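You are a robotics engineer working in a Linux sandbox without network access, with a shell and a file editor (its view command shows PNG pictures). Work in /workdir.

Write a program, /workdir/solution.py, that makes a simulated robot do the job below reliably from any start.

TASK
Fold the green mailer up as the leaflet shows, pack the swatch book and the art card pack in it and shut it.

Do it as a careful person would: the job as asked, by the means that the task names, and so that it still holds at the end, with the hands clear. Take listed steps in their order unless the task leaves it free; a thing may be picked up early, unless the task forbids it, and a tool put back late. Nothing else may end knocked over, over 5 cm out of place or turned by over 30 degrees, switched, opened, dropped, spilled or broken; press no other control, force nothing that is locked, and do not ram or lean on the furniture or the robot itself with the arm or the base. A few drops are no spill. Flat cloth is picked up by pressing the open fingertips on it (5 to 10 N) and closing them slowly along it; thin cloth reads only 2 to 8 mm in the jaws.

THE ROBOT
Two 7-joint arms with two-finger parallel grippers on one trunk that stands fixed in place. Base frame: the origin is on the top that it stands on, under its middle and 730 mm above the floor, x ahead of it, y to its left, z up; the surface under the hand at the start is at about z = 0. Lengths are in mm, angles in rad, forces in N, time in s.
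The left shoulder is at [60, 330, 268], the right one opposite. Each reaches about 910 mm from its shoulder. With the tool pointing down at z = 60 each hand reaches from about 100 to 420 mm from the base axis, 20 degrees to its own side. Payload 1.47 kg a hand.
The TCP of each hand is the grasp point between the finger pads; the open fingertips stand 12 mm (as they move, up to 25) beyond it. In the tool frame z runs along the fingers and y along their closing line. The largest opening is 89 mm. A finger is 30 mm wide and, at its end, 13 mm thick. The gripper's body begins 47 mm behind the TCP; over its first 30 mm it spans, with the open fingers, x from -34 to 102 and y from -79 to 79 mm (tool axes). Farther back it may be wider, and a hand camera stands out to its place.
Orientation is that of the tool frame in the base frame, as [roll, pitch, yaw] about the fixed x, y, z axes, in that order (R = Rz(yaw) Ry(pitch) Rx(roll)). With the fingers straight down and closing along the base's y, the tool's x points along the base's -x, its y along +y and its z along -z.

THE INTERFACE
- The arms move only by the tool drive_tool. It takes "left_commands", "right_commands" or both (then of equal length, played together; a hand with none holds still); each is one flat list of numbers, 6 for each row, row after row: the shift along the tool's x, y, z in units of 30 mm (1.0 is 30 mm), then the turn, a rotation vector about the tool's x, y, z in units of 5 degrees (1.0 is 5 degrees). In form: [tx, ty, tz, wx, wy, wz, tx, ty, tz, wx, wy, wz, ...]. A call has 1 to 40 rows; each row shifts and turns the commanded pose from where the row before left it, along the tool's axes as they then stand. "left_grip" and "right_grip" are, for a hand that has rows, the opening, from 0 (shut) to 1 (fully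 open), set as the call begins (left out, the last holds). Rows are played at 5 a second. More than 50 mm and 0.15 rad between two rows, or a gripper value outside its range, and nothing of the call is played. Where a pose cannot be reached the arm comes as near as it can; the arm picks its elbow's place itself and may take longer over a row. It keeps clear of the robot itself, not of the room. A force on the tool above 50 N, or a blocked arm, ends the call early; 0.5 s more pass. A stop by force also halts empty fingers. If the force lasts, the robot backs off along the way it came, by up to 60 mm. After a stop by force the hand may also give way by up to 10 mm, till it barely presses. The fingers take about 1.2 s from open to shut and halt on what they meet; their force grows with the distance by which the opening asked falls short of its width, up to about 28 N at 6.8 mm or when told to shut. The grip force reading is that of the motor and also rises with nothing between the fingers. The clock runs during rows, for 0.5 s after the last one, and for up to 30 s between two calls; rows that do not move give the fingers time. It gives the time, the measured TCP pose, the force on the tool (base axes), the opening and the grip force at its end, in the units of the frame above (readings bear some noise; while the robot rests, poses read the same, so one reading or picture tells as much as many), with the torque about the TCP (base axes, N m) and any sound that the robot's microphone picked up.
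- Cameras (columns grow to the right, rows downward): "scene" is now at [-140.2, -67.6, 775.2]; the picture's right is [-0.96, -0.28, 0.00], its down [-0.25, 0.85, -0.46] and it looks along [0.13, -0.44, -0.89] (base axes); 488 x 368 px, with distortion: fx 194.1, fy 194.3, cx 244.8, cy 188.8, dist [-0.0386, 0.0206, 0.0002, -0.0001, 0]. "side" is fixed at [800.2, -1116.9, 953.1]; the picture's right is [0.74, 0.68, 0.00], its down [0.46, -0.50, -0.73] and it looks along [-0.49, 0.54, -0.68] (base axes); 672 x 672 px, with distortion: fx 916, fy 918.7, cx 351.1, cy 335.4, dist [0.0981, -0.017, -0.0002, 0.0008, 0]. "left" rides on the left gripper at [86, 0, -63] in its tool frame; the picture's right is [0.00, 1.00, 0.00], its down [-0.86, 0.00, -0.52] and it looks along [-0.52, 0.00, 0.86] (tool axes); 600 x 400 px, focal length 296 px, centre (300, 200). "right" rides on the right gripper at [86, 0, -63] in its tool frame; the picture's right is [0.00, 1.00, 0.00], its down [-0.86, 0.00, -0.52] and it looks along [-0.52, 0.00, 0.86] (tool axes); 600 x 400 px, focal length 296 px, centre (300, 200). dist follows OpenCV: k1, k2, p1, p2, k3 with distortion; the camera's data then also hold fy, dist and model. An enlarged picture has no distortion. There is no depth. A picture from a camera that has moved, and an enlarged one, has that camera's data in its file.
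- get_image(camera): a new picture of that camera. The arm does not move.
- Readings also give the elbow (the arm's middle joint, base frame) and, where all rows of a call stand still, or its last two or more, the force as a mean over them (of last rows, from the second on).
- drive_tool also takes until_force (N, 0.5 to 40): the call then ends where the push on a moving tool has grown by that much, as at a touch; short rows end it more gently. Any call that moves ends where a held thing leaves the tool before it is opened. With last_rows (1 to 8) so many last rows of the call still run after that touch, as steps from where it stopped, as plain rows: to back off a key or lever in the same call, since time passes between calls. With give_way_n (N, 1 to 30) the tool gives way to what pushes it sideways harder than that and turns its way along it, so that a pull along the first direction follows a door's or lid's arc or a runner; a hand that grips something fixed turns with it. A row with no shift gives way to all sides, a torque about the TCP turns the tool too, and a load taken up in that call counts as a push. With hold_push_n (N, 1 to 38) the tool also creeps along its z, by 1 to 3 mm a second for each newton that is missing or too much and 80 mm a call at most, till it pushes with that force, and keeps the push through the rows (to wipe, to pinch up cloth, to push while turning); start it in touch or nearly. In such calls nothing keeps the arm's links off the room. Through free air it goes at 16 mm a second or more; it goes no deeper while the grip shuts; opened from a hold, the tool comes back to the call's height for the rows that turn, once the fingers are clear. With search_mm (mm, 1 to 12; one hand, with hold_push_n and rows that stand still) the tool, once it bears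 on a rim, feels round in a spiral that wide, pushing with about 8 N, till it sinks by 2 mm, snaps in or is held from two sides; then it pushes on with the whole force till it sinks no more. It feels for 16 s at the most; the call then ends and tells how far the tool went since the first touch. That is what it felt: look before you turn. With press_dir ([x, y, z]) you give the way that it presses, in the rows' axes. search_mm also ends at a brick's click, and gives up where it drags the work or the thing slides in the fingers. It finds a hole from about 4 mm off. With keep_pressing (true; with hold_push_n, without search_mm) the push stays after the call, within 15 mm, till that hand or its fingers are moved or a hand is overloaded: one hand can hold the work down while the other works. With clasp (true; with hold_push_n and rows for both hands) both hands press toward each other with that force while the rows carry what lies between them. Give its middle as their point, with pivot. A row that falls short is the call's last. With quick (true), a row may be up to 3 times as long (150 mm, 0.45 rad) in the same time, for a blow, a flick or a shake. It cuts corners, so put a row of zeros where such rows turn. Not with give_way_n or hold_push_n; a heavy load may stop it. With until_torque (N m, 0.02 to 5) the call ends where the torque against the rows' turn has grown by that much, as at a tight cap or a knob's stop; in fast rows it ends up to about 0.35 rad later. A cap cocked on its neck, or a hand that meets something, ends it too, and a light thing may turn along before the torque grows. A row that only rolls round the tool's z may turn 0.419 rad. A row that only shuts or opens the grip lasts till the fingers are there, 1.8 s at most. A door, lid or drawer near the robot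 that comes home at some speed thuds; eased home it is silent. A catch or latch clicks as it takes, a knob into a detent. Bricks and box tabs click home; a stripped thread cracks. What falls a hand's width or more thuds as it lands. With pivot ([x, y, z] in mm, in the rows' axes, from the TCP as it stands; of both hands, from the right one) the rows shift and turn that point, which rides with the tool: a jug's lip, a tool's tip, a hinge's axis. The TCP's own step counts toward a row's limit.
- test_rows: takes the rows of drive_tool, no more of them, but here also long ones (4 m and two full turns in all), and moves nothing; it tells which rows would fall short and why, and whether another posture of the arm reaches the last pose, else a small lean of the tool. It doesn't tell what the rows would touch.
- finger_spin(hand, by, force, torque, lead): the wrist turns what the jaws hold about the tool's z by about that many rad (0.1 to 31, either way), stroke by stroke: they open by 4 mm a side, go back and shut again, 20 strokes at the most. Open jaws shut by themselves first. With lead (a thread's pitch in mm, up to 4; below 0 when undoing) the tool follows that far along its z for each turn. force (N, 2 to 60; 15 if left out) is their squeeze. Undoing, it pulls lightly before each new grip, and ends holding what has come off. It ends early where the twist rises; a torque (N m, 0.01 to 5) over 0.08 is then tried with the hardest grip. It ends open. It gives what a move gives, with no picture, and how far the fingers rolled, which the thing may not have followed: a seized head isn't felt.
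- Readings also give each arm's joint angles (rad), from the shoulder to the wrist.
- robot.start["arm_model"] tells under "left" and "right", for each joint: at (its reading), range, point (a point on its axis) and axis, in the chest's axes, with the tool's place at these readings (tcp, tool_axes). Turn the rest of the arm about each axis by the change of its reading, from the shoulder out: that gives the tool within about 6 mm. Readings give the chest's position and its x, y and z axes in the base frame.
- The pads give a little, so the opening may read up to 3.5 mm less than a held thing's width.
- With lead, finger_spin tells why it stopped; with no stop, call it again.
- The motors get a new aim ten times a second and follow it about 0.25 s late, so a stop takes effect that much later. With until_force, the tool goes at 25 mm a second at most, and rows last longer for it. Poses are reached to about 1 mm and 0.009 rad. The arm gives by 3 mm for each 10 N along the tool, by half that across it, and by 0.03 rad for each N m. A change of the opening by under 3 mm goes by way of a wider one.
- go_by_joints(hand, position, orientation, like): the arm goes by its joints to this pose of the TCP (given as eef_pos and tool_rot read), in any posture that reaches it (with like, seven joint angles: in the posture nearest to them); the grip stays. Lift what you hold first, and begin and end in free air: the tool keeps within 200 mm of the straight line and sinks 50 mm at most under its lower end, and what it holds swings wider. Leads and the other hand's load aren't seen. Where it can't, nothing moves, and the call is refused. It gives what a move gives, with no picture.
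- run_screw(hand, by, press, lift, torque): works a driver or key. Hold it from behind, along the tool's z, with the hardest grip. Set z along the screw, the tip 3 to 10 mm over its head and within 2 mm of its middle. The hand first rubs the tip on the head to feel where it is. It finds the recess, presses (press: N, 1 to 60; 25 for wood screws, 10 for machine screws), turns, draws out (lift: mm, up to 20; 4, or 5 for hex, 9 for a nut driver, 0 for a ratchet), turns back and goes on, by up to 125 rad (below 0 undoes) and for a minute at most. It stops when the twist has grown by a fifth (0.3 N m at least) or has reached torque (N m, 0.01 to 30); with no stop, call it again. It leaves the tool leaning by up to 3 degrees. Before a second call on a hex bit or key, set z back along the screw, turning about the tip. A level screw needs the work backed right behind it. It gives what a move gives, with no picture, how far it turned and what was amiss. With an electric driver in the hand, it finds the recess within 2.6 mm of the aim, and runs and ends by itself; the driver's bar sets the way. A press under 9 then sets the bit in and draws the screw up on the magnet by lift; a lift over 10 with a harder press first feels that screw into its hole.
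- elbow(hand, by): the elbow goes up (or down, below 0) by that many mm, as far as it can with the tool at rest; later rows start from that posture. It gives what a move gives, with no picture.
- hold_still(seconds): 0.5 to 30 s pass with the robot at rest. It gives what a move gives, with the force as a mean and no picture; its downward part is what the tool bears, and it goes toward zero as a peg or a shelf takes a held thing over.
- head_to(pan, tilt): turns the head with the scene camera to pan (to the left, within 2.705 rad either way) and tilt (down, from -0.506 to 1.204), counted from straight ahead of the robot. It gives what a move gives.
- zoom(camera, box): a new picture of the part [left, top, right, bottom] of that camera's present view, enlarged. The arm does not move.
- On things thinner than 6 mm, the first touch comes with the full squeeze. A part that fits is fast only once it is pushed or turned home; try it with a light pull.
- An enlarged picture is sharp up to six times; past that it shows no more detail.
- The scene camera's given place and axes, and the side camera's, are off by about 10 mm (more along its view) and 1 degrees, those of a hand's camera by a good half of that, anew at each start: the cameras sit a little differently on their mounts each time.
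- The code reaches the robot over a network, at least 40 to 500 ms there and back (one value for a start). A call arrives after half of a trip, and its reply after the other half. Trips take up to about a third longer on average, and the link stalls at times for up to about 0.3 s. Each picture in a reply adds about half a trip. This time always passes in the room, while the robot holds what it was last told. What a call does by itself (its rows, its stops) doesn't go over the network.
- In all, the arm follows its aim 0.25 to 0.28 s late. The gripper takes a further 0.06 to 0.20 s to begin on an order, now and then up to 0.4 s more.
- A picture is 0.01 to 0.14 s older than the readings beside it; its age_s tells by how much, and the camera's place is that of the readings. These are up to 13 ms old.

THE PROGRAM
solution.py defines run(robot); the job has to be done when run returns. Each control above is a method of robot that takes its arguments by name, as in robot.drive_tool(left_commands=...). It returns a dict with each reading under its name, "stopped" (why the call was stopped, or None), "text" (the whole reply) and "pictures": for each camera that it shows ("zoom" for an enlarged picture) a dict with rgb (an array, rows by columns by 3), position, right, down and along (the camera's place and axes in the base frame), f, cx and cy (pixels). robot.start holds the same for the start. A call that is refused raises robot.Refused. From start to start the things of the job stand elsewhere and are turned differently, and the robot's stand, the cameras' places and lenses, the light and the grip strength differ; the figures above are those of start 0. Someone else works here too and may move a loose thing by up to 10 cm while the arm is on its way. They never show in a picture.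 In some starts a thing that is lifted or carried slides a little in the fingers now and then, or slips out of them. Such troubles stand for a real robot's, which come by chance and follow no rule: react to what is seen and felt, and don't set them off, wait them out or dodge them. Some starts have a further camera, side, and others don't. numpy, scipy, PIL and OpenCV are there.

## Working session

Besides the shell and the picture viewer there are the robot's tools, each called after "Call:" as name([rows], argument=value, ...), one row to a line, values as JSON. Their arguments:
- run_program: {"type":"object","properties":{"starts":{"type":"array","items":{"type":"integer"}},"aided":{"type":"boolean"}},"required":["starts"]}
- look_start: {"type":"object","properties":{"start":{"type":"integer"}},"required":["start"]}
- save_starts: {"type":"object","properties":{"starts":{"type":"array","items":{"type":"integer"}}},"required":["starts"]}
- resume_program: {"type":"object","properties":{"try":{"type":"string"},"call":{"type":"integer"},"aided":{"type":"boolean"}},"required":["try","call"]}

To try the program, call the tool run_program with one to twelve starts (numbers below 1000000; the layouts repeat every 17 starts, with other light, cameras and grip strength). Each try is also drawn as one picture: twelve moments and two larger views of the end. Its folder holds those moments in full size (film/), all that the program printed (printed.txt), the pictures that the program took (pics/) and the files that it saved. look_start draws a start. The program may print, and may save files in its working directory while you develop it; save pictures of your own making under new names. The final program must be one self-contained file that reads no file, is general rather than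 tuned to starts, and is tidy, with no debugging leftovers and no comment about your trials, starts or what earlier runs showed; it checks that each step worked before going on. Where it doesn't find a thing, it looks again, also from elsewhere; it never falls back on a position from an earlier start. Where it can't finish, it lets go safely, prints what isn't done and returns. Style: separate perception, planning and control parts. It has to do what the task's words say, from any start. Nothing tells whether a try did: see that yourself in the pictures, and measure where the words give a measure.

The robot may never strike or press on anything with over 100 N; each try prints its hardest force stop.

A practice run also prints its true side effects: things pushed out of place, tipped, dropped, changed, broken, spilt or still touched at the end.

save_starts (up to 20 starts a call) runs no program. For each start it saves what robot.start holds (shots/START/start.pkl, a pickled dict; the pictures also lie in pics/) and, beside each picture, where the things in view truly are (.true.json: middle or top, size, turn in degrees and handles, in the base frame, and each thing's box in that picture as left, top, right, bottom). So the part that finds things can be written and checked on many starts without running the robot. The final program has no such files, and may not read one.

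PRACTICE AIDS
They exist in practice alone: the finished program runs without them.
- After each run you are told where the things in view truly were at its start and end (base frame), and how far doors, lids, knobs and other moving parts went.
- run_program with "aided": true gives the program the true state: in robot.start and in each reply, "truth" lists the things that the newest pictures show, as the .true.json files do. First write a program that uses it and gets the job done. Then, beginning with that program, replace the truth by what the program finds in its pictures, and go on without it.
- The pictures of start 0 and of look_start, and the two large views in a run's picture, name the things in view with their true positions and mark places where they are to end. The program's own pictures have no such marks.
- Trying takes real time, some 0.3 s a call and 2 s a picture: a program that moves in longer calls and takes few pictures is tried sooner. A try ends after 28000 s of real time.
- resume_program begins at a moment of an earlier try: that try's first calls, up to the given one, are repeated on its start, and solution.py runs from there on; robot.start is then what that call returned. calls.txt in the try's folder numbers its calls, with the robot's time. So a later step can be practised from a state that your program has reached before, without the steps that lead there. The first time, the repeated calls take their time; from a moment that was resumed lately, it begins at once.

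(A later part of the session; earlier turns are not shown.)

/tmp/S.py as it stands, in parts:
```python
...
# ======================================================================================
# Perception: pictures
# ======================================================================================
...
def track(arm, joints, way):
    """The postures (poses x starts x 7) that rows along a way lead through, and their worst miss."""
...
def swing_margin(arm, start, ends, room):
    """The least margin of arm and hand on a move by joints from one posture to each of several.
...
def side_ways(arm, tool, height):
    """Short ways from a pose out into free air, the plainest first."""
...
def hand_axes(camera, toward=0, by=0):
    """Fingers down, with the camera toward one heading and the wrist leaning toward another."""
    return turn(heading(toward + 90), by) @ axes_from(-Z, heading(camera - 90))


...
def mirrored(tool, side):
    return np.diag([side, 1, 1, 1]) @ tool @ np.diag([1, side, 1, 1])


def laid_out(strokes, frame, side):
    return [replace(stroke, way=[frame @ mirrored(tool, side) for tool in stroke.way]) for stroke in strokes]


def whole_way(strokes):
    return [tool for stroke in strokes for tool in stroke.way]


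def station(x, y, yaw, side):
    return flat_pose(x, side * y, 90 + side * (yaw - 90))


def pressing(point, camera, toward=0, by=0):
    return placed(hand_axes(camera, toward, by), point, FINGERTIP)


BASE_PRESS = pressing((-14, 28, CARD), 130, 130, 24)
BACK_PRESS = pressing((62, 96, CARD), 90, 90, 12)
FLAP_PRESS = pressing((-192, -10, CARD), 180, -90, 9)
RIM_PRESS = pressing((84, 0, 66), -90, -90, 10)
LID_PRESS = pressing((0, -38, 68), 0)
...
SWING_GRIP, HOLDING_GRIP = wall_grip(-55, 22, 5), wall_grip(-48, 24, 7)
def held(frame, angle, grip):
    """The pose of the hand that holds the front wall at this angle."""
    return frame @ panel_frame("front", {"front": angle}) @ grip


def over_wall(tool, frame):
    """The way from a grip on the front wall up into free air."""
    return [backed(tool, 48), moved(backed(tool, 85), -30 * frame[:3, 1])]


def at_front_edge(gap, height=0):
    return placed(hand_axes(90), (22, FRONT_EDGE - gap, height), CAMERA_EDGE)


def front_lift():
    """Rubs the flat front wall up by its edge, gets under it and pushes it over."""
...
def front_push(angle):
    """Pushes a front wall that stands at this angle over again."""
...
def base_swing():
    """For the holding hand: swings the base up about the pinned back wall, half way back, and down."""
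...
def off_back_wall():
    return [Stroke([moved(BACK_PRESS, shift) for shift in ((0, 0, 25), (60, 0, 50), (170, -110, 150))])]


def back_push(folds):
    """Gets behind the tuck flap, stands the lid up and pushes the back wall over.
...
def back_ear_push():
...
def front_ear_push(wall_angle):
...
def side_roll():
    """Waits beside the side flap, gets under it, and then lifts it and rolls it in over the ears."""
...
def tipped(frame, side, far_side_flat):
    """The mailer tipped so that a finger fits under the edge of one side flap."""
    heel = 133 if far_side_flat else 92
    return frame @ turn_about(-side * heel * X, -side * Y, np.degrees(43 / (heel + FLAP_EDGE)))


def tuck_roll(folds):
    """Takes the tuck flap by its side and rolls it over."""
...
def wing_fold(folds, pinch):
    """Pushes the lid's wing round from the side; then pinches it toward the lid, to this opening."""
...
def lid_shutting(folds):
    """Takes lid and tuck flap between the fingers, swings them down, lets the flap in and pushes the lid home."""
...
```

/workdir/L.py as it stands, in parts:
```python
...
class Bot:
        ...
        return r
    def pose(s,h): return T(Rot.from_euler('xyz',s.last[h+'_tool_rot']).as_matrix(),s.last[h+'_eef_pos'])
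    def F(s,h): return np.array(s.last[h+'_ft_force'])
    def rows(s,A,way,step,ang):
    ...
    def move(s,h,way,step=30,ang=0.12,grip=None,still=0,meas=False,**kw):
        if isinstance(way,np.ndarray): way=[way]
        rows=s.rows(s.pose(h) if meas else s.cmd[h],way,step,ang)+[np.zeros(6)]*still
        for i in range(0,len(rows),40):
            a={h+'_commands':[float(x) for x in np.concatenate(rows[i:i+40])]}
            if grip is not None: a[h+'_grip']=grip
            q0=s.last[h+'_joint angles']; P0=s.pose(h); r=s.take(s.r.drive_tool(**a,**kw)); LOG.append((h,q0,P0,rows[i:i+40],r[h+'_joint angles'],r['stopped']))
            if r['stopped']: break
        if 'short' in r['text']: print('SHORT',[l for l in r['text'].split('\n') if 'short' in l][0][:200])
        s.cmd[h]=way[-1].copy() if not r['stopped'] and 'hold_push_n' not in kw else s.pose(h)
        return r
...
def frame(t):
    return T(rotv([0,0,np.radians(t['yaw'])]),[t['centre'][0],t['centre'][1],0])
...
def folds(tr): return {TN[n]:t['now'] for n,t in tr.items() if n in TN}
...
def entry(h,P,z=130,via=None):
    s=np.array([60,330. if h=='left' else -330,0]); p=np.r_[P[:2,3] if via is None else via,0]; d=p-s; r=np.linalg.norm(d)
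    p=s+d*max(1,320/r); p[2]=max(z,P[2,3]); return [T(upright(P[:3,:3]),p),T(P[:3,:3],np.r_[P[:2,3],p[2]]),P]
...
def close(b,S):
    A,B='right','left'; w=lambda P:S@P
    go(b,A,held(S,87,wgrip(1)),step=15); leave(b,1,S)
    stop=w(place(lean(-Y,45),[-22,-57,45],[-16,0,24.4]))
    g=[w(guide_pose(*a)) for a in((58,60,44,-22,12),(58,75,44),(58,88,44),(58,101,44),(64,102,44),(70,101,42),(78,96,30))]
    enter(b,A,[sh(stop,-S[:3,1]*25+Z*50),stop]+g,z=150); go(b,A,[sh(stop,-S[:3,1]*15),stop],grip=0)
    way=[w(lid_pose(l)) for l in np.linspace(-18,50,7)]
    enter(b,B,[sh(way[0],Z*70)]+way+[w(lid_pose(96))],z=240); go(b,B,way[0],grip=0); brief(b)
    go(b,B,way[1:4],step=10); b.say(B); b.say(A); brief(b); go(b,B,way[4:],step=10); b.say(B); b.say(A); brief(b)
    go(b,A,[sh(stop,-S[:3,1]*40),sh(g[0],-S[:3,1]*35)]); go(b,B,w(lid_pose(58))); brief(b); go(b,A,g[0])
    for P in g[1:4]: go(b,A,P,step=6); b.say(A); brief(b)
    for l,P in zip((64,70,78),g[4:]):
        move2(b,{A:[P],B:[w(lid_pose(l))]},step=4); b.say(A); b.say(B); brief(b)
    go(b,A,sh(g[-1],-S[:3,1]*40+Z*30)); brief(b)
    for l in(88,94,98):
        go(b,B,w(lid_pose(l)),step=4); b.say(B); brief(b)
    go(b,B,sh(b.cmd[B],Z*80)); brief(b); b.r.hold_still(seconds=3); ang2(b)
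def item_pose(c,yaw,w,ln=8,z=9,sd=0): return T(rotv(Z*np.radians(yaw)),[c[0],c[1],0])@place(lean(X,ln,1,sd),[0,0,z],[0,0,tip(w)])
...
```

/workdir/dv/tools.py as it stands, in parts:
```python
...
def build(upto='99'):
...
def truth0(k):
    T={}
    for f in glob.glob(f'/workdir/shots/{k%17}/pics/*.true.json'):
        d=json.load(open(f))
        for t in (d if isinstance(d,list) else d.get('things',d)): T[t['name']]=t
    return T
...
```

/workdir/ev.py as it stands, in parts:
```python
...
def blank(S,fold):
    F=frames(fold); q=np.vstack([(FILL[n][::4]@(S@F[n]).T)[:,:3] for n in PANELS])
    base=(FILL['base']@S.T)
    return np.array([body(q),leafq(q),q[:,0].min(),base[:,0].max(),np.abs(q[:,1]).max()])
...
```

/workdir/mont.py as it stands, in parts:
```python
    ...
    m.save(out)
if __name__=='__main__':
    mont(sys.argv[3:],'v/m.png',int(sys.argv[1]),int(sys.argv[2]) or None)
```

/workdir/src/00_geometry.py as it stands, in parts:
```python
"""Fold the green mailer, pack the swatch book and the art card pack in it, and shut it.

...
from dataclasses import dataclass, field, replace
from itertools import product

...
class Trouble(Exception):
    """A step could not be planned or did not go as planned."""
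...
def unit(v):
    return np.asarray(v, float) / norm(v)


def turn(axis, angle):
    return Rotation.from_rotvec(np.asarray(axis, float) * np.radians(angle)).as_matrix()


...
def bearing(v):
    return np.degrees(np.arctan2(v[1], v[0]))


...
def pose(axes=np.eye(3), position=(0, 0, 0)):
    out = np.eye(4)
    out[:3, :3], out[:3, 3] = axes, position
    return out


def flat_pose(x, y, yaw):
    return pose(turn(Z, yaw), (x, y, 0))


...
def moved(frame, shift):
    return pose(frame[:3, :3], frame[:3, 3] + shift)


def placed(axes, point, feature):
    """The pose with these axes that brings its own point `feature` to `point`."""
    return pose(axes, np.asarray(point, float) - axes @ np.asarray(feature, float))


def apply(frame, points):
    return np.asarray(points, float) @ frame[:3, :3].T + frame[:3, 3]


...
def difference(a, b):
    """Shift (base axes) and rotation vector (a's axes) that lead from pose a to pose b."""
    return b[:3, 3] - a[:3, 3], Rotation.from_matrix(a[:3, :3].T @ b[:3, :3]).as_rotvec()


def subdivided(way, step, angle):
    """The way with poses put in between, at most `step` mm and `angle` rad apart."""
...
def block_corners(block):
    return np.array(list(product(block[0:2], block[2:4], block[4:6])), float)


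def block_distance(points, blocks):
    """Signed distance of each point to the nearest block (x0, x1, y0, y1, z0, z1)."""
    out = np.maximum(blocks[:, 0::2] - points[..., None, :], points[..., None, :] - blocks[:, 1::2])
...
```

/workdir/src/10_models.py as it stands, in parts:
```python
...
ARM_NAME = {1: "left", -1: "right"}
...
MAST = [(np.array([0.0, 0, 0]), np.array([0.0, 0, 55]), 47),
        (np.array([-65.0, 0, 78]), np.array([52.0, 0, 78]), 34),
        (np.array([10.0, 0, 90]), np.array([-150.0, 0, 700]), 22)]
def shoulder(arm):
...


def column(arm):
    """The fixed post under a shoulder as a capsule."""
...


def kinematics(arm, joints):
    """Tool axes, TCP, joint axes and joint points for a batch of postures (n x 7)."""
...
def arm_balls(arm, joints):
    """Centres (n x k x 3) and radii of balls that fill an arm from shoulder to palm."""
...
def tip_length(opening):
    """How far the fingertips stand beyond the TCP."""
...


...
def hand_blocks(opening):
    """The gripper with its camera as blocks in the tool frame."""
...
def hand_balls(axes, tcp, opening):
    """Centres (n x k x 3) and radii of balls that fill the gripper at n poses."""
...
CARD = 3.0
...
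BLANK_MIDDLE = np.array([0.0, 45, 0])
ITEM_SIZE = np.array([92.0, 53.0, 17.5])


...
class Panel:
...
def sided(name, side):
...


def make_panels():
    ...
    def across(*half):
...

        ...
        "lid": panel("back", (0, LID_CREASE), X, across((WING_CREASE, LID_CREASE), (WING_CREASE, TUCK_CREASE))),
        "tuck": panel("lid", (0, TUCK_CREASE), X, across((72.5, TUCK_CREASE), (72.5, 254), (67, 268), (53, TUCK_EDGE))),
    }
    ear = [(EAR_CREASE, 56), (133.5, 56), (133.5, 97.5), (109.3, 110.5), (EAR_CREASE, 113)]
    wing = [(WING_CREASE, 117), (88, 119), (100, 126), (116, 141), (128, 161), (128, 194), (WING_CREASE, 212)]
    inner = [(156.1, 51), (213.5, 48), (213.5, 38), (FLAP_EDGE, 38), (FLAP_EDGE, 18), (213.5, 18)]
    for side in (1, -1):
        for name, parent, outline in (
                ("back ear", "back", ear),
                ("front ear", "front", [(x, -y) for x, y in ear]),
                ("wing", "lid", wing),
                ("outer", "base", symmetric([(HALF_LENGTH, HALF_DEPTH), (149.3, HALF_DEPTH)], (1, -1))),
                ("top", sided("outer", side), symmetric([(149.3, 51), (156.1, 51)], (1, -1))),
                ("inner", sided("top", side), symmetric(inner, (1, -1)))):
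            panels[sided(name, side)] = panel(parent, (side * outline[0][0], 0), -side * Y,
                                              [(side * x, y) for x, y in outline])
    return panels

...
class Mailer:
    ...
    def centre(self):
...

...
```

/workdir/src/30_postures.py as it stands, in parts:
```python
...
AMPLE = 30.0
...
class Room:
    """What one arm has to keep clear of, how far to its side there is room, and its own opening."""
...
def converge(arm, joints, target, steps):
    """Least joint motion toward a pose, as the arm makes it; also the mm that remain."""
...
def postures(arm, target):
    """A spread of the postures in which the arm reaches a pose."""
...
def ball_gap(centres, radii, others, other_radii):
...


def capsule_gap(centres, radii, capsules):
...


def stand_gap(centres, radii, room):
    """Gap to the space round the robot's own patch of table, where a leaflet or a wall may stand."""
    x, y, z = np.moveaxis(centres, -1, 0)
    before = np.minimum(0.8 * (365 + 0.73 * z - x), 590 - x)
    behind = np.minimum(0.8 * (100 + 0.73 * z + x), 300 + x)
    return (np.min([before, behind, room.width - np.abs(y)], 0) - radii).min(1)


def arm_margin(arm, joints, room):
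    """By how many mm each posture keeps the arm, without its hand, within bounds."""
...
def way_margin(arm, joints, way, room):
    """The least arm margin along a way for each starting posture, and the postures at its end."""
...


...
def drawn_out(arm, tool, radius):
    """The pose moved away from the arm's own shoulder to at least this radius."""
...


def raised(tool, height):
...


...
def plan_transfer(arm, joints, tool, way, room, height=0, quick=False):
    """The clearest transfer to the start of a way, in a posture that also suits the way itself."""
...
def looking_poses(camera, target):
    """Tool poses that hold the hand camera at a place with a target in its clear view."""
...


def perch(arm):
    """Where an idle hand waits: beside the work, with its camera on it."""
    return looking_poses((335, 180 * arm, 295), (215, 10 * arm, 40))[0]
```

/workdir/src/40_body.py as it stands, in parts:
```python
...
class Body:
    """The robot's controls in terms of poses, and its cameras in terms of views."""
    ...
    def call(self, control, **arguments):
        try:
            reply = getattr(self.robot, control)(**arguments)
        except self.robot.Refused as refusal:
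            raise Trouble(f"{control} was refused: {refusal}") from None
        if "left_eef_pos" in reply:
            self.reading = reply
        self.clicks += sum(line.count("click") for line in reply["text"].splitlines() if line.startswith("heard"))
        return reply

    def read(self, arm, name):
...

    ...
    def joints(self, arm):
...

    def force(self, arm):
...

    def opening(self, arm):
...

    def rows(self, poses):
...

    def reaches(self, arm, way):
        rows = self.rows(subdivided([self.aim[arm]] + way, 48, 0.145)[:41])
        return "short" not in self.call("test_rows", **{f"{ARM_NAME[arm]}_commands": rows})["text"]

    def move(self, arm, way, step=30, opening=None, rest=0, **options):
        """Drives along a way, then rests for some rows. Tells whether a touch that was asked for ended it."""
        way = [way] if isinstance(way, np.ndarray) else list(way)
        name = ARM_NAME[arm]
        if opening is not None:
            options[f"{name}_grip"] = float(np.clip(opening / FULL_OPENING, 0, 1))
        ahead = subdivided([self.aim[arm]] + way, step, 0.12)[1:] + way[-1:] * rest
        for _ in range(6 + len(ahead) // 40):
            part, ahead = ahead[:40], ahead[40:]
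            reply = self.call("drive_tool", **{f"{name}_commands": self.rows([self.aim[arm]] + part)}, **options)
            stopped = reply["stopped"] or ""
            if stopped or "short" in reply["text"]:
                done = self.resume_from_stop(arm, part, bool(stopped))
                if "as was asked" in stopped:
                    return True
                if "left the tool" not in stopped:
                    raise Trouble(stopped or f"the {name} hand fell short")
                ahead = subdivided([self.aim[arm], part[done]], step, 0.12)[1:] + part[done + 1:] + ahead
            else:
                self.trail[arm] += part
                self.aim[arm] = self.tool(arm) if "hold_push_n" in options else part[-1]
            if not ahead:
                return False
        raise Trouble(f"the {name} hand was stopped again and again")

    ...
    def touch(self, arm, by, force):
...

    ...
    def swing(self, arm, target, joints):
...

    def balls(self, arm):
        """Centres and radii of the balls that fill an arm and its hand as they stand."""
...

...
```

View /workdir/v/m.png

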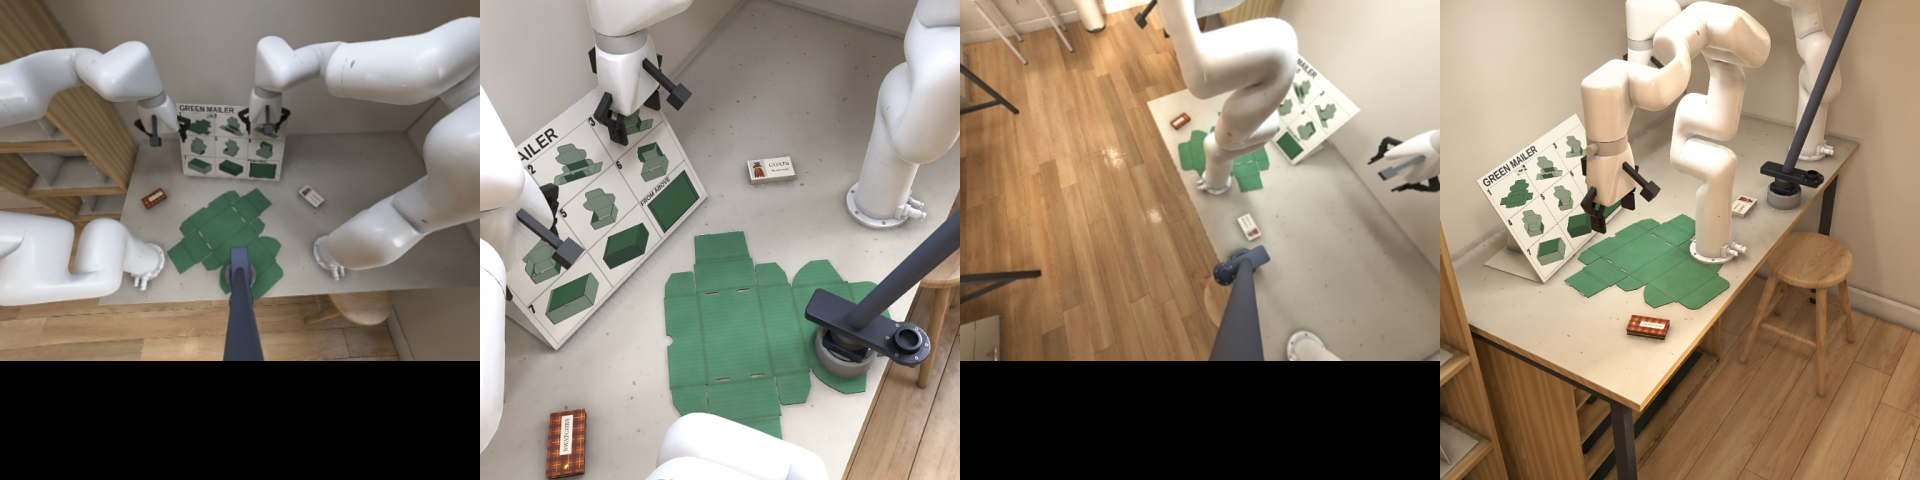

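```bash
cd /workdir && python3 - <<'EOF'
import re
s=open('src/30_postures.py').read()
s=s.replace("behind = np.minimum(0.8 * (100 + 0.73 * z + x), 300 + x)","behind = np.minimum(0.8 * (30 + 0.73 * z + x), 300 + x)")
s=s.replace('''    """Where an idle hand waits: beside the work, with its camera on it."""
    return looking_poses((335, 180 * arm, 295), (215, 10 * arm, 40))[0]
''','''    """Where an idle hand waits: high beside the work, with its camera on it."""
    return looking_poses((420, 270 * arm, 410), (220, 0, 40))[1]


def way_quality(arm, way, room):
    """The margin that the best posture keeps on a way, the hand's to the robot's own stand included."""
    starts = postures(arm, way[0])
    if not len(starts):
        return -np.inf
    poses = np.array(subdivided(way, 30, 0.2))
    centres, radii = hand_balls(poses[:, :3, :3], poses[:, :3, 3], room.opening)
    return min(way_margin(arm, starts, way, room)[0].max(), stand_gap(centres, radii, room).min() + 25,
               capsule_gap(centres, radii, MAST + [column(1), column(-1)]).min() + 5)
''')
open('src/30_postures.py','w').write(s)
s=open('src/10_models.py').read()
s=s.replace('''ITEM_SIZE = np.array([92.0, 53.0, 17.5])
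''','''
# Each thing's frame lies under its middle, with x along its long side.
ITEMS = ("swatch book", "art card pack")
ITEM_SIZE = np.array([92.0, 53.0, 17.5])
ITEM_POINTS = np.array(list(product(np.linspace(-0.5, 0.5, 7), np.linspace(-0.5, 0.5, 4), (0, 1)))) * ITEM_SIZE
''')
open('src/10_models.py','w').write(s)
EOF
cat > src/34_layout.py <<'EOF'
# ======================================================================================
# Planning: where the work is done, and how the things are picked up and put down
# ======================================================================================

MAIN_STATION = (235, 0, 90)
SWING_STATION = (280, -120, 90)
EAR_STATION = (222, -25, 52)
SIDE_STATION = (222, -25, 68)
LID_STATION = (222, -25, 52)
SHUT_STATION = (240, -70, 90)
WORK_CENTRE, WORK_RADIUS = np.array([225.0, 0, 0]), 242
DRAG_SHARE = 0.43
PICK_OPENING = 72.0


def blank_station(blank):
    """Where the flat blank is to lie, turned as it is, for its front wall to be raised."""
    ahead = (blank.points() - blank.centre)[:, 0].max()
    return flat_pose(np.clip(352 - ahead, 200, MAIN_STATION[0]), 0, blank.yaw)


def drag_stroke(blank, goal):
    """The ends of one stroke of a fingertip on the base. The card follows only a share of it."""
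    stroke = (goal - blank.centre) / DRAG_SHARE
    slip = (1 - DRAG_SHARE) * stroke
    scale = min(1, *(np.array([130, 72]) / (np.abs(slip @ blank.frame[:3, :2]) + 1e-6)))
    first = blank.centre + CARD * Z - scale * slip / 2
    return first, first + scale * stroke


def drag_ways(first, last):
    """Each arm with the ways in which it may make a stroke, the plainest first."""
    arms = sorted(ARM_NAME, key=lambda arm: abs(norm(first - shoulder(arm)) - 520))
    for lean, arm, camera in product((0, 15), arms, (0, 60, -60, 120, -120)):
        away = bearing(first - shoulder(arm))
        start, end = (pressing(point, away + camera, away, lean) for point in (first, last))
        yield arm, [moved(start, 70 * Z), start, end, moved(end, 70 * Z)]


def level_gap(points, others):
    return ball_gap(points[None] * [1, 1, 0], 0, others * [1, 1, 0], 0)[0]


def plan_parking(blank, items):
    """The side to start the folding on, and where the things that lie in its way are to wait."""
    seen = np.vstack([blank.points()] + [apply(frame, ITEM_POINTS) for frame in items.values()])
    spots = [flat_pose(255, side * y, 0) for side in ARM_NAME
             for y in np.arange(290, max(366, (side * seen[:, 1]).max() - 20), 7.5)]
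    plans = []
    for side in ARM_NAME:
        route = subdivided([blank.frame, blank_station(blank), station(*SWING_STATION, side)], 25, 0.1)
        swept = np.vstack([Mailer(frame).points() for frame in route])

        def is_clear(frame):
            points = apply(frame, ITEM_POINTS)
            return level_gap(points, swept) > 20 and level_gap(points, WORK_CENTRE[None]) > WORK_RADIUS + 20

        places, moves, cost = dict(items), [], side * blank.centre[1]
        for name in [name for name in items if not is_clear(items[name])]:
            others = np.vstack([apply(frame, ITEM_POINTS) for other, frame in places.items() if other != name])
            free = [spot for spot in spots if level_gap(apply(spot, ITEM_POINTS), others) > 21 and is_clear(spot)]
            if not free:
                break
            places[name] = min(free, key=lambda spot: norm(spot[:3, 3] - items[name][:3, 3]) + 2 * abs(spot[1, 3]))
            moves.append((name, places[name]))
            cost += 1000
        else:
            plans.append((cost, side, moves))
    if not plans:
        raise Trouble("there is no room to put the things aside")
    return min(plans, key=lambda plan: plan[0])[1:]


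@dataclass
class Grasp:
    """An arm, the end of the thing that its camera is on, and its lean toward the camera and across."""
    arm: int
    end: float
    lean: float
    across: float

    def holding(self, across=0):
        """The tool's pose in the frame of the thing, which lines up with the pads once it is lifted."""
        axes = turn(X, across) @ hand_axes(0, 0, self.lean)
        return placed(axes, (0, 0, 9), (0, 0, tip_length(ITEM_SIZE[1])))

    def pick(self, frame):
        return frame @ flat_pose(0, 0, self.end) @ self.holding(self.across)


def low_approach(arm, tool):
    """The way down to a pose on the table; near the shoulder the arm only reaches it from low outside."""
    outside = drawn_out(arm, tool, 290)
    return [moved(outside, 110 * Z), moved(outside, 38 * Z), moved(tool, 30 * Z), tool]


def box_approach(tool):
    return [moved(tool, 100 * Z), moved(tool, 14 * Z), tool]


def place_in_box(frame, side):
    return frame @ pose(turn(Z, -90), (34 * side, 3.5, CARD))


def grasps(leans):
    options = [Grasp(*option) for option in product(ARM_NAME, (0, 180), leans, (0, 10, -10))]
    return sorted(options, key=lambda grasp: abs(grasp.lean - leans[0]) + 2 * abs(grasp.across))


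def plan_carrying(frame, goals, into_box, others, room_of):
    """The grasp on a thing and the goal for it that leave the arm most room."""
    best, placing = (-np.inf, None, None), {}
    for rank, grasp in enumerate(grasps((8, 0, 16) if into_box else (0, 12, -12, 22))):
        arm, way = grasp.arm, low_approach(grasp.arm, grasp.pick(frame))
        ceiling = AMPLE - 0.2 * rank
        if best[0] > ceiling - 6:
            break
        clearance = min(block_distance(apply(inv(tool), others), hand_blocks(PICK_OPENING)).min() for tool in way)
        if clearance < 2:
            continue
        if (arm, grasp.lean) not in placing:
            ends = [goal @ grasp.holding() for goal in goals]
            ways = [box_approach(end) if into_box else low_approach(arm, end) for end in ends]
            placing[arm, grasp.lean] = [way_quality(arm, each, room_of(arm, each)) for each in ways]
        goal = int(np.argmax(placing[arm, grasp.lean]))
        quality = min(placing[arm, grasp.lean][goal], AMPLE) - 0.2 * rank
        if quality > best[0]:
            quality = min(quality, way_quality(arm, way, room_of(arm, way)) - 0.2 * rank)
        if quality > best[0]:
            best = (quality, grasp, goals[goal])
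    if best[0] < -15:
        raise Trouble("neither hand can carry it")
    return best[1:]


EOF
cat > src/44_hands.py <<'EOF'
# ======================================================================================
# Control: the hands
# ======================================================================================

class Hands:
    """Takes the hands to their work and back, and presses and holds with them."""

    def __init__(self, body, obstacles):
        self.body, self.obstacles = body, obstacles
        self.holder, self.grip, self.place = None, None, None
        self.way_out = {arm: None for arm in ARM_NAME}

    def room(self, arm, way):
        """There is room to the side where the arm stands already or where its work lies."""
        centres, radii = self.body.balls(arm)
        farthest = max(abs(tool[1, 3]) for tool in way)
        width = max(465, (np.abs(centres[:, 1]) + radii).max() + 15, farthest + 150 if farthest > 370 else 0)
        return Room(*self.body.balls(-arm), self.obstacles(), width, self.body.opening(arm))

    def best_way(self, options):
        """Of pairs of arm and way, the first that leaves ample room, or else the roomiest."""
        best = (-np.inf, None)
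        for arm, way in options:
            quality = way_quality(arm, way, self.room(arm, way))
            if quality > best[0] + 3:
                best = (quality, (arm, way))
            if quality > AMPLE - 8:
                break
        if best[0] < -10:
            raise Trouble("neither hand has room")
        return best[1]

    def enter(self, arm, way, opening=None):
        """Goes to the first pose of a way, in a posture that suits the whole of it."""
        body = self.body
        height = max(130, way[0][2, 3] + 15)
        transfer = plan_transfer(arm, body.joints(arm), body.aim[arm], way, self.room(arm, way), height)
        if transfer.margin < -22:
            raise Trouble(f"the {ARM_NAME[arm]} arm has no clear way")
        if transfer.exit:
            body.move(arm, transfer.exit)
        body.swing(arm, transfer.entry[0], transfer.joints)
        body.move(arm, transfer.entry[1:], opening=opening)
        body.trail[arm] = [body.aim[arm]]

    def perch(self, arm):
        shift, spin = difference(self.body.aim[arm], perch(arm))
        if norm(shift) > 5 or norm(spin) > 0.05:
            self.enter(arm, [perch(arm)])

    def play(self, arm, strokes):
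        for stroke in strokes:
            self.body.move(arm, stroke.way, stroke.step, stroke.opening, stroke.rest)

    def work(self, arm, strokes):
        self.enter(arm, whole_way(strokes), strokes[0].opening)
        self.play(arm, strokes)

    def land(self, arm, tool, force=3, depth=10):
        """Lowers shut fingers onto what should be at a pose. Tells whether they met something."""
        self.body.move(arm, moved(tool, 12 * Z), opening=0, rest=2 + int(self.body.opening(arm) / 14))
        return self.body.touch(arm, -(12 + depth) * Z, force)

    def press(self, arm, tool, force):
        """Presses down at a pose without pulling sideways."""
        body = self.body
        if not self.land(arm, tool, 5):
            raise Trouble("there was nothing to press on")
        inward = unit((shoulder(arm) - tool[:3, 3]) * [1, 1, 0])
        body.shift(arm, force * (0.15 * inward - 0.24 * Z), step=4)
        for _ in range(4):
            felt = body.force(arm)
            body.shift(arm, [*(0.4 * felt[:2]), 0.22 * (felt[2] - force)], step=4)
            if body.force(arm)[2] > 0.85 * force:
                return
        raise Trouble("what was to be pressed gave way")

    def bear_down(self, arm, force, rounds):
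        """Goes down in short steps till the push has reached a force."""
        for _ in range(rounds):
            missing = force - self.body.force(arm)[2]
            if missing < 1:
                return
            self.body.shift(arm, -np.clip(missing / 3.5, 1.5, 4) * Z, step=2)

    def lift_off(self, arm, height=80):
        self.body.move(arm, [moved(self.body.tool(arm), 15 * Z), moved(self.body.tool(arm), height * Z)], 20)

    def take_wall(self, arm, mailer, grip, stations):
        """Grips the front wall, in a posture from which the arm can carry the mailer to these places."""
        grip = mirrored(grip, -arm)
        tool = held(mailer.frame, max(mailer.folds["front"], 75), grip)
        way = over_wall(tool, mailer.frame)[::-1] + [tool]
        self.enter(arm, way + stations, 50)
        self.body.move(arm, way, opening=50)
        self.holder, self.grip, self.place = arm, grip, mailer.frame
        self.body.grip(arm, 0)
        if self.body.opening(arm) > 3 * CARD:
            raise Trouble("the fingers did not close on the front wall")

    def carry(self, frame, wall=88):
        self.body.move(self.holder, held(frame, wall, self.grip), 15)
        self.place = frame

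    def leave_wall(self):
        arm, self.holder = self.holder, None
        self.body.grip(arm, 44)
        self.body.move(arm, over_wall(self.body.aim[arm], self.place))

    def retrace(self, arm):
        """Backs out along the way by which the hand came in."""
        trail = self.body.trail[arm][::-1]
        kept = trail[:1]
        for tool in trail:
            shift, spin = difference(kept[-1], tool)
            if norm(shift) > 6 or norm(spin) > 0.05:
                kept.append(tool)
        self.body.move(arm, kept + trail[-1:], 15)


EOF
cat > src/50_steps.py <<'EOF'
# ======================================================================================
# Control: the steps of the job
# ======================================================================================

class Packer:
    """Each step starts from what is seen, ends with the free hands on their perches, and looks at its result."""

    def __init__(self, robot):
        self.body = Body(robot)
        self.sight = Sight(self.body)
        self.hands = Hands(self.body, self.sight.obstacles)
        self.side = 1

    @property
    def mailer(self):
        return self.sight.mailer

    def lay(self, strokes, side):
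        return laid_out(strokes, self.mailer.frame, side)

    def at(self, tool, side):
        return self.mailer.frame @ mirrored(tool, side)

    def review(self, folds=None, frame=None, drift=6):
        """Perches the free hands and looks, with these folds and this place expected."""
        self.sight.expect(folds or {}, frame)
        for arm in ARM_NAME:
            if arm != self.hands.holder:
                self.hands.perch(arm)
        self.sight.observe(drift)

    def demand(self, fold, low, high=180):
        if not low <= self.mailer.folds[fold] <= high:
            raise Trouble(f"the {fold} panel stands at {self.mailer.folds[fold]:.0f} degrees")

    # ---- making room -----------------------------------------------------------------

    def survey(self):
        for arm in sorted(ARM_NAME, key=lambda arm: abs(self.body.tool(arm)[1, 3])):
            self.hands.perch(arm)
        self.sight.survey()

    def make_room(self):
        self.side, moves = plan_parking(self.mailer, self.sight.items)
        for name, spot in moves:
            self.carry_item(name, [spot, spot @ flat_pose(0, 0, 180)], into_box=False)

    def centre_blank(self):
        for _ in range(14):
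            goal = blank_station(self.mailer)[:3, 3]
            if norm(goal - self.mailer.centre) < 8:
                return
            first, last = drag_stroke(self.mailer, goal)
            arm, (above, start, end, after) = self.hands.best_way(drag_ways(first, last))
            self.hands.enter(arm, [above, start, end, after], 0)
            if self.hands.land(arm, start):
                self.body.shift(arm, -2 * Z)
                self.body.shift(arm, last - first, step=12)
            self.hands.lift_off(arm)
            self.review(frame=moved(self.mailer.frame, DRAG_SHARE * (last - first)), drift=40)
        raise Trouble("the blank does not follow the fingers")

    # ---- the long walls --------------------------------------------------------------

    def raise_front_wall(self):
        hands, body = self.hands, self.body
        lift = front_lift()

        def quality(side):
            ways = {side: whole_way(self.lay(lift, side)), -side: [self.at(BASE_PRESS, side)]}
            return min(way_quality(arm, way, hands.room(arm, way)) for arm, way in ways.items())

        side = max(ARM_NAME, key=quality)
        seat, spot = self.at(at_front_edge(7), side), self.at(BASE_PRESS, side)
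        hands.enter(-side, [moved(spot, 60 * Z), spot], 0)
        hands.enter(side, [moved(seat, 70 * Z), seat] + whole_way(self.lay(lift, side)), 0)
        hands.land(side, seat, 2, depth=2)
        level = (body.tool(side)[2, 3] - seat[2, 3]) * Z
        hands.press(-side, spot, 32)
        inward = self.mailer.frame[:3, 1]
        for gap in (-3, -6, -9, -12):
            body.move(side, moved(self.at(at_front_edge(gap), side), level), 3)
            if -body.force(side) @ inward > 4:
                break
        else:
            raise Trouble("the finger did not meet the edge of the front wall")
        felt = (body.tool(side) - self.at(at_front_edge(0), side))[:3, 3] @ inward * inward
        hands.play(side, laid_out(lift, moved(self.mailer.frame, level + felt), side))
        hands.lift_off(-side)
        self.review({"front": 76})
        self.demand("front", 62)

    def crease_back_wall(self):
        hands, side = self.hands, self.side
        goal = station(*SWING_STATION, side)
        hands.take_wall(-side, self.mailer, SWING_GRIP, whole_way(laid_out(base_swing(), goal, side)))
        hands.carry(goal, 90)
        self.review({"front": 90}, goal)
        spot = self.at(BACK_PRESS, side)
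        up, halfway, down = laid_out(base_swing(), goal, side)
        hands.enter(side, [moved(spot, 60 * Z), spot] + whole_way(self.lay(off_back_wall(), side)), 0)
        hands.press(side, spot, 20)
        hands.play(-side, [up, halfway])
        hands.play(side, self.lay(off_back_wall(), side))
        hands.play(-side, [down])
        hands.leave_wall()
        self.review({"front": 64, "back": 36}, drift=12)
        self.demand("back", 18)

    def stand_walls(self):
        hands, side = self.hands, self.side
        spot = self.at(FLAP_PRESS, side)
        hands.enter(-side, low_approach(-side, spot), 0)
        self.body.move(-side, low_approach(-side, spot)[:3])
        hands.press(-side, spot, 28)
        if self.mailer.folds["back"] < 78:
            easy, hard, out = (self.lay(part, side) for part in back_push(self.mailer.folds))
            hands.enter(side, whole_way(easy + hard + out), 0)
            hands.play(side, easy)
            for tool in whole_way(hard):
                self.body.move(side, tool, 4)
                if self.body.force(side)[2] > 22:
                    break
            hands.play(side, out)
            self.sight.expect({"back": 85})
        hands.work(side, self.lay(front_push(self.mailer.folds["front"]), side))
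        self.body.move(-side, low_approach(-side, spot)[2::-1])
        self.review({"front": 76}, drift=10)
        self.demand("back", 76)
        self.demand("front", 66)

    # ---- the sides -------------------------------------------------------------------

    def hold_at(self, place, side, wall=88):
        """Has the hand opposite to a side hold the mailer at a station."""
        hands, goal = self.hands, station(*place, side)
        if hands.holder == side:
            self.put_down(MAIN_STATION, side)
        if hands.holder is None:
            ahead = [held(frame, 88, mirrored(HOLDING_GRIP, side)) for frame in (goal, station(*MAIN_STATION, side))]
            hands.take_wall(-side, self.mailer, HOLDING_GRIP, ahead)
        hands.carry(goal, wall)
        self.review({"front": wall}, goal)

    def put_down(self, place, side):
        goal = station(*place, side)
        self.hands.carry(goal, 87)
        self.hands.leave_wall()
        self.review({"front": 84}, goal)

    def is_locked(self, side):
        return self.mailer.folds[sided("outer", side)] > 75

    def fold_ears(self, side):
        hands, first = self.hands, not self.is_locked(-side)
        back_ear, front_ear = sided("back ear", side), sided("front ear", side)
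        self.hold_at(EAR_STATION, side, 104 if first else 86)
        wall = 80 if first else 84
        back, front = self.lay(back_ear_push(), side), self.lay(front_ear_push(wall), side)
        hands.enter(side, whole_way(back + front), 0)
        hands.play(side, back)
        hands.carry(hands.place, wall)
        hands.play(side, front)
        hands.carry(hands.place, 88)
        self.review({"front": 88, back_ear: 89, front_ear: 89})
        self.demand(back_ear, 72)
        self.demand(front_ear, 72)

    def roll_side(self, side):
        hands = self.hands
        self.hold_at(SIDE_STATION, side)
        beside, under, roll = (self.lay(part, side) for part in side_roll())
        place, rim = hands.place, self.at(RIM_PRESS, side)
        hands.enter(side, whole_way(beside + under + roll) + [rim], 0)
        hands.play(side, beside)
        hands.carry(tipped(place, side, not self.is_locked(-side)))
        hands.play(side, under)
        hands.carry(place)
        clicks = self.body.clicks
        hands.play(side, roll)
        hands.land(side, rim)
        hands.bear_down(side, 28, 5)
        self.body.move(side, moved(rim, 60 * Z))
        self.review({sided(name, side): 90 for name in ("outer", "top", "inner")})
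        self.demand(sided("outer", side), 78)
        if self.body.clicks < clicks + 2:
            raise Trouble("the tabs did not click into their slots")

    # ---- the things ------------------------------------------------------------------

    def carry_item(self, name, goals, into_box):
        hands, body, sight = self.hands, self.body, self.sight
        grasp, goal = plan_carrying(sight.items[name], goals, into_box, sight.obstacles(name), hands.room)
        arm = grasp.arm
        hands.enter(arm, low_approach(arm, grasp.pick(sight.items[name])), PICK_OPENING)
        for stage in (slice(1, 3), slice(2, 4)):
            sight.look_at_item(name, arm)
            way = low_approach(arm, grasp.pick(sight.items[name]))
            body.move(arm, way[stage], opening=PICK_OPENING)
        body.grip(arm, 0)
        if abs(body.opening(arm) - ITEM_SIZE[1]) > 6:
            raise Trouble(f"the fingers did not close on the {name}")
        body.move(arm, way[2::-1])
        sight.items.pop(name)
        tool = goal @ grasp.holding()
        way = box_approach(tool) if into_box else low_approach(arm, tool)
        hands.enter(arm, way)
        tool = goal @ sight.look_at_held(name, arm, grasp.holding())
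        way = box_approach(tool) if into_box else low_approach(arm, tool)
        body.move(arm, way[:-2] + [moved(tool, 8 * Z)])
        body.touch(arm, -12 * Z, 4)
        body.grip(arm, ITEM_SIZE[1] + (5 if into_box else 14))
        sight.items[name] = goal
        body.move(arm, way[-2::-1])
        sight.look_at_item(name, arm)
        hands.perch(arm)

    def pack(self, name, side):
        if self.hands.holder:
            self.put_down(MAIN_STATION, side)
        self.carry_item(name, [place_in_box(self.mailer.frame, side)], into_box=True)
        self.sight.packed[name] = inv(self.mailer.frame) @ self.sight.items.pop(name)
        self.review()

    # ---- the lid ---------------------------------------------------------------------

    def fold_tuck(self, side):
        self.hold_at(LID_STATION, side, 87)
        self.hands.work(side, self.lay(tuck_roll(self.mailer.folds), side))
        self.review({"tuck": 63})
        self.demand("tuck", 50)

    def fold_wing(self, side):
        self.hold_at(LID_STATION, side, 87)
        self.hands.work(side, self.lay(wing_fold(self.mailer.folds, 18), side))
        self.review({sided("wing", side): 91})
        self.demand(sided("wing", side), 84)

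    def shut_lid(self, side):
        if self.hands.holder:
            self.put_down(SHUT_STATION, side)
        self.hands.work(side, self.lay(lid_shutting(self.mailer.folds), side))
        self.review({"back": 90, "lid": 82, "tuck": 90}, drift=15)
        self.demand("lid", 74)

    def press_lid(self, side):
        spot = self.at(LID_PRESS, side)
        self.hands.enter(side, [moved(spot, 60 * Z), spot], 0)
        self.body.move(side, moved(spot, 30 * Z))
        self.body.touch(side, -40 * Z, 5)
        self.hands.bear_down(side, 25, 10)
        self.body.call("hold_still", seconds=5)
        self.body.shift(side, 14 * Z, step=0.7)
        self.hands.lift_off(side, 60)
        self.review({"lid": 88})
        self.demand("lid", 85)

    def steps(self):
        yield "find the mailer and the things", self.survey
        yield "put the things aside", self.make_room
        yield "bring the blank before the robot", self.centre_blank
        yield "raise the front wall", self.raise_front_wall
        yield "crease the back wall", self.crease_back_wall
        yield "stand the long walls up", self.stand_walls
        side = self.side
        for each in (side, -side):
            yield f"fold the {ARM_NAME[each]} ears in", partial(self.fold_ears, each)
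            yield f"roll the {ARM_NAME[each]} side in", partial(self.roll_side, each)
        for name, each in zip(ITEMS, (1, -1)):
            yield f"pack the {name}", partial(self.pack, name, each)
        yield "fold the tuck flap", partial(self.fold_tuck, side)
        for each in (side, -side):
            yield f"fold the {ARM_NAME[each]} wing", partial(self.fold_wing, each)
        yield "shut the lid", partial(self.shut_lid, side)
        yield "press the lid home", partial(self.press_lid, side)


EOF
sed -i 's/^from itertools import product/from functools import partial\nfrom itertools import product/' src/00_geometry.py
cat > src/42_sight.py <<'EOF'
# ======================================================================================
# Control: looking
# ======================================================================================

class Sight:
    """Takes the pictures and keeps what is known of the mailer and the things."""

    def __init__(self, body):
        self.body = body
        self.mailer, self.items, self.packed = None, {}, {}
        self.changed = set()

    def obstacles(self, but=None):
        """Points on all that lies on the table."""
        points = [np.array([[0.0, 0, -100]])] + ([self.mailer.points()] if self.mailer else [])
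        return np.vstack(points + [apply(frame, ITEM_POINTS) for name, frame in self.items.items() if name != but])

    def expect(self, folds, frame=None):
        self.mailer = Mailer(self.mailer.frame if frame is None else frame, {**self.mailer.folds, **folds})
        self.changed |= set(folds)


EOF
cat > dv/dry.py <<'EOF'
"""kinematic dry run: python3 dv/dry.py layouts... ; env SET='NAME=val;..'"""
import sys,os; sys.path.insert(0,'/workdir/dv')
from tools import *
import numpy as np
S=build('59'); exec(os.environ.get('SET',''),S.__dict__)
from scipy.spatial.transform import Rotation as Rot
class Dry:
    class Refused(Exception): pass
    def __init__(s,k):
        s.start={a:b for a,b in start(k).items() if a!='pictures'}; s.r=dict(s.start); s.m={}; s.n=0
    def put(s,arm,q):
        n=S.ARM_NAME[arm]; ax,p,_,pts=S.kinematics(arm,q[None]); s.r[n+'_joint angles']=q.tolist(); s.r[n+'_eef_pos']=p[0].tolist(); s.r[n+'_tool_rot']=Rot.from_matrix(ax[0]).as_euler('xyz').tolist()
        b=s.p.body; b.reading=s.r; room=S.Room(*b.balls(-arm),np.zeros((1,3))-500,900,b.opening(arm)); T=S.pose(ax[0],p[0])
        C=S.apply(T,np.vstack([S.block_corners(x) for x in S.hand_blocks(room.opening)])); c,r=S.arm_balls(arm,q[None])
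        O=S.apply(S.inv(b.tool(-arm)),C)
        for k,v in dict(leaf=min(S.stand_gap(C[None],np.zeros(len(C)),room)[0],S.stand_gap(c,r,room)[0]),arm=S.arm_margin(arm,q[None],room)[0],mast=S.capsule_gap(C[None],0,S.MAST+[S.column(1),S.column(-1)])[0],
            other=min(S.block_distance(O,S.hand_blocks(b.opening(-arm))).min(),S.ball_gap(C[None],0,room.other_centres[:-10],room.other_radii[:-10])[0]),wide=465-max(abs(C[:,1]).max(),(abs(c[0,:,1])+r).max())).items():
            s.m[k]=min(s.m.get(k,999),v)
    def rep(s,stopped=None,text=''): s.n+=1; return {**s.r,'stopped':stopped,'text':text}
    def drive_tool(s,until_force=None,**kw):
        for arm,n in S.ARM_NAME.items():
            if n+'_commands' not in kw: continue
            if n+'_grip' in kw: s.r[n+'_width']=max(kw[n+'_grip']*89,s.inhand)
            P=s.p.body.aim[arm].copy(); q=np.array(s.r[n+'_joint angles']); rows=np.reshape(kw[n+'_commands'],(-1,6))
            if until_force: rows=rows[:len(rows)*6//11+1]
            for r in rows:
                P=P@S.pose(Rot.from_rotvec(np.radians(r[3:]*5)).as_matrix(),r[:3]*30); q,left=S.converge(arm,q[None],P,3); q=q[0]
                if np.abs(r).max()>0: s.put(arm,q)
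            f=-s.p.mailer.frame[:3,1]*5 if s.p.mailer else np.zeros(3); s.r[n+'_ft_force']=[f[0],f[1],30]
        return s.rep('as was asked' if until_force else None,'heard: click, click')
    inhand=0
    def go_by_joints(s,hand,position,orientation,like):
        arm=1 if hand=='left' else -1; q0=np.array(s.r[hand+'_joint angles'])
        for t in np.linspace(0,1,9)[1:]: s.put(arm,q0+t*(np.array(like)-q0))
        return s.rep()
    def hold_still(s,seconds): return s.rep()
def dry(k,only=None):
    R=Dry(k); p=R.p=S.Packer(R); T=truth0(k); sg=p.sight; out=[]
    def survey():
        f=lambda t:S.flat_pose(*t['centre'][:2],t['yaw'])
        sg.mailer=S.Mailer(f(T['green mailer'])); sg.items={n:f(T[n]) for n in S.ITEMS}
    def look(name,arm): R.inhand=0 if R.r[S.ARM_NAME[arm]+'_width']<70 and R.inhand else 52
    sg.survey=survey; sg.observe=lambda drift:None; sg.look_at_item=look; sg.look_at_held=lambda n,a,g:g; p.search=lambda *a:None; p.calibrate=lambda:None
    raw=S.plan_transfer.raw if hasattr(S.plan_transfer,'raw') else S.plan_transfer
    def pt(*a,**kw):
        t=raw(*a,**kw); R.m['plan']=min(R.m.get('plan',999),t.margin); return t
    pt.raw=raw; S.plan_transfer=pt
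    for name,f in p.steps():
        R.m={}; t=time.time(); err=''
        try: f()
        except S.Trouble as e: err='TROUBLE '+str(e)
        bad={a:round(b) for a,b in R.m.items() if b<LIM}
        if (bad or err) and not name.startswith('find'): out.append(f"{k:2} {name[:24]:24} {bad} {err}".replace("'",''))
        if err or name.startswith(STOP): break
    return out+[f'{k:2} side {p.side} calls {R.n}']
LIM=float(os.environ.get('LIM',5)); STOP=os.environ.get('STOP','zz')
if __name__=='__main__':
    from multiprocessing import Pool
    with Pool(os.cpu_count()) as P:
        for o in P.map(dry,[int(a) for a in sys.argv[1:]] or range(17)): print('\n'.join(o))
EOF
nproc; export OMP_NUM_THREADS=1 OPENBLAS_NUM_THREADS=1; time LIM=15 python3 dv/dry.py 6
```

```text
2
 6 put the things aside     {wide: 1} 
 6 raise the front wall     {plan: -58} TROUBLE the right arm has no clear way
 6 side -1 calls 28
real	0m8.409s
user	0m7.220s
sys	0m0.870s
```

```bash
cd /workdir && cat >> dv/tools.py <<'EOF'
def terms(S,arm,q,room):
    import numpy as np
    _,tcp,_,P=S.kinematics(arm,q); c,r=S.arm_balls(arm,q); a,s,u=(P[:,3]*[1,arm,1]).T
    return dict(quad=np.hypot(np.maximum(a+70,0),np.maximum(480-s,0))-130,ey=np.maximum(440,arm*tcp[:,1]-130)-s,ex=a+110,ez=u-380,lim=300*np.minimum(q-S.JOINT_LOW,S.JOINT_HIGH-q).min(1),q6=200*q[:,5],
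      mast=S.capsule_gap(c,r,S.MAST),col=S.capsule_gap(c[:,-10:],r[-10:],[S.column(-arm)]),stand=S.stand_gap(c,r,room)+10,other=S.ball_gap(c[:,:-2],r[:-2],room.other_centres,room.other_radii))
def hterms(S,way,room):
    import numpy as np
    P=np.array(S.subdivided(way,30,0.2)); c,r=S.hand_balls(P[:,:3,:3],P[:,:3,3],room.opening)
    return {k:round(v.min()) for k,v in dict(mast=S.capsule_gap(c,r,S.MAST+[S.column(1),S.column(-1)]),stand=S.stand_gap(c,r,room),floor=(c[...,2]-r).min(1)-25,things=S.ball_gap(c,r,room.things,0),other=S.ball_gap(c,r,room.other_centres,room.other_radii)).items() if v.min()<30}
def explain(S,arm,joints,tool,way,room,height):
    import numpy as np
    print('  from',tool[:3,3].round(),'to',way[0][:3,3].round(),way[0][:3,2].round(1),'x',way[0][:3,0].round(1))
    for e in S.side_ways(arm,way[0],height)[:3]:
        e=e[::-1]; E=S.postures(arm,e[0])
        if not len(E): print('  no posture'); continue
        m=S.way_margin(arm,E,e+way,room)[0]; k=m.argmax(); Q,miss=S.track(arm,E[k:k+1],e+way); t=terms(S,arm,Q[:,0],room)
        print('  own',round(m[k]),{a:(round(v.min()),int(v.argmin())) for a,v in t.items() if v.min()<30},len(Q),'hand',hterms(S,e,room),'swing',round(S.swing_margin(arm,joints,E[k:k+1],room)[0]))
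EOF
python3 - <<'EOF'
s=open('/workdir/dv/dry.py').read()
s=s.replace("t=raw(*a,**kw); R.m","t=raw(*a,**kw)\n        if t.margin<float(os.environ.get('EX',-999)): print(k,R.step,a[0],round(t.margin)); explain(S,*a)\n        R.m").replace("R.m={}; t=time","R.m={}; R.step=name; t=time")
open('/workdir/dv/dry.py','w').write(s)
EOF
export OMP_NUM_THREADS=1 OPENBLAS_NUM_THREADS=1; EX=0 LIM=15 python3 dv/dry.py 6
```

```text
6 raise the front wall -1 -58
  from [ 359. -188.  381.] to [200. -22.  85.] [ 0.3  0.3 -0.9] x [-0.7 -0.6 -0.4]
  own -59 {'ey': (-27, 0), 'q6': (-3, 4), 'stand': (-59, 0)} 5 hand {} swing -76
  own -59 {'ey': (-27, 1), 'q6': (-3, 5), 'stand': (-59, 1)} 6 hand {} swing -76
  own -59 {'ey': (-26, 3), 'q6': (-1, 7), 'stand': (-59, 3)} 8 hand {} swing -66
 6 put the things aside     {wide: 1} 
 6 raise the front wall     {plan: -58} TROUBLE the right arm has no clear way
 6 side -1 calls 28
```

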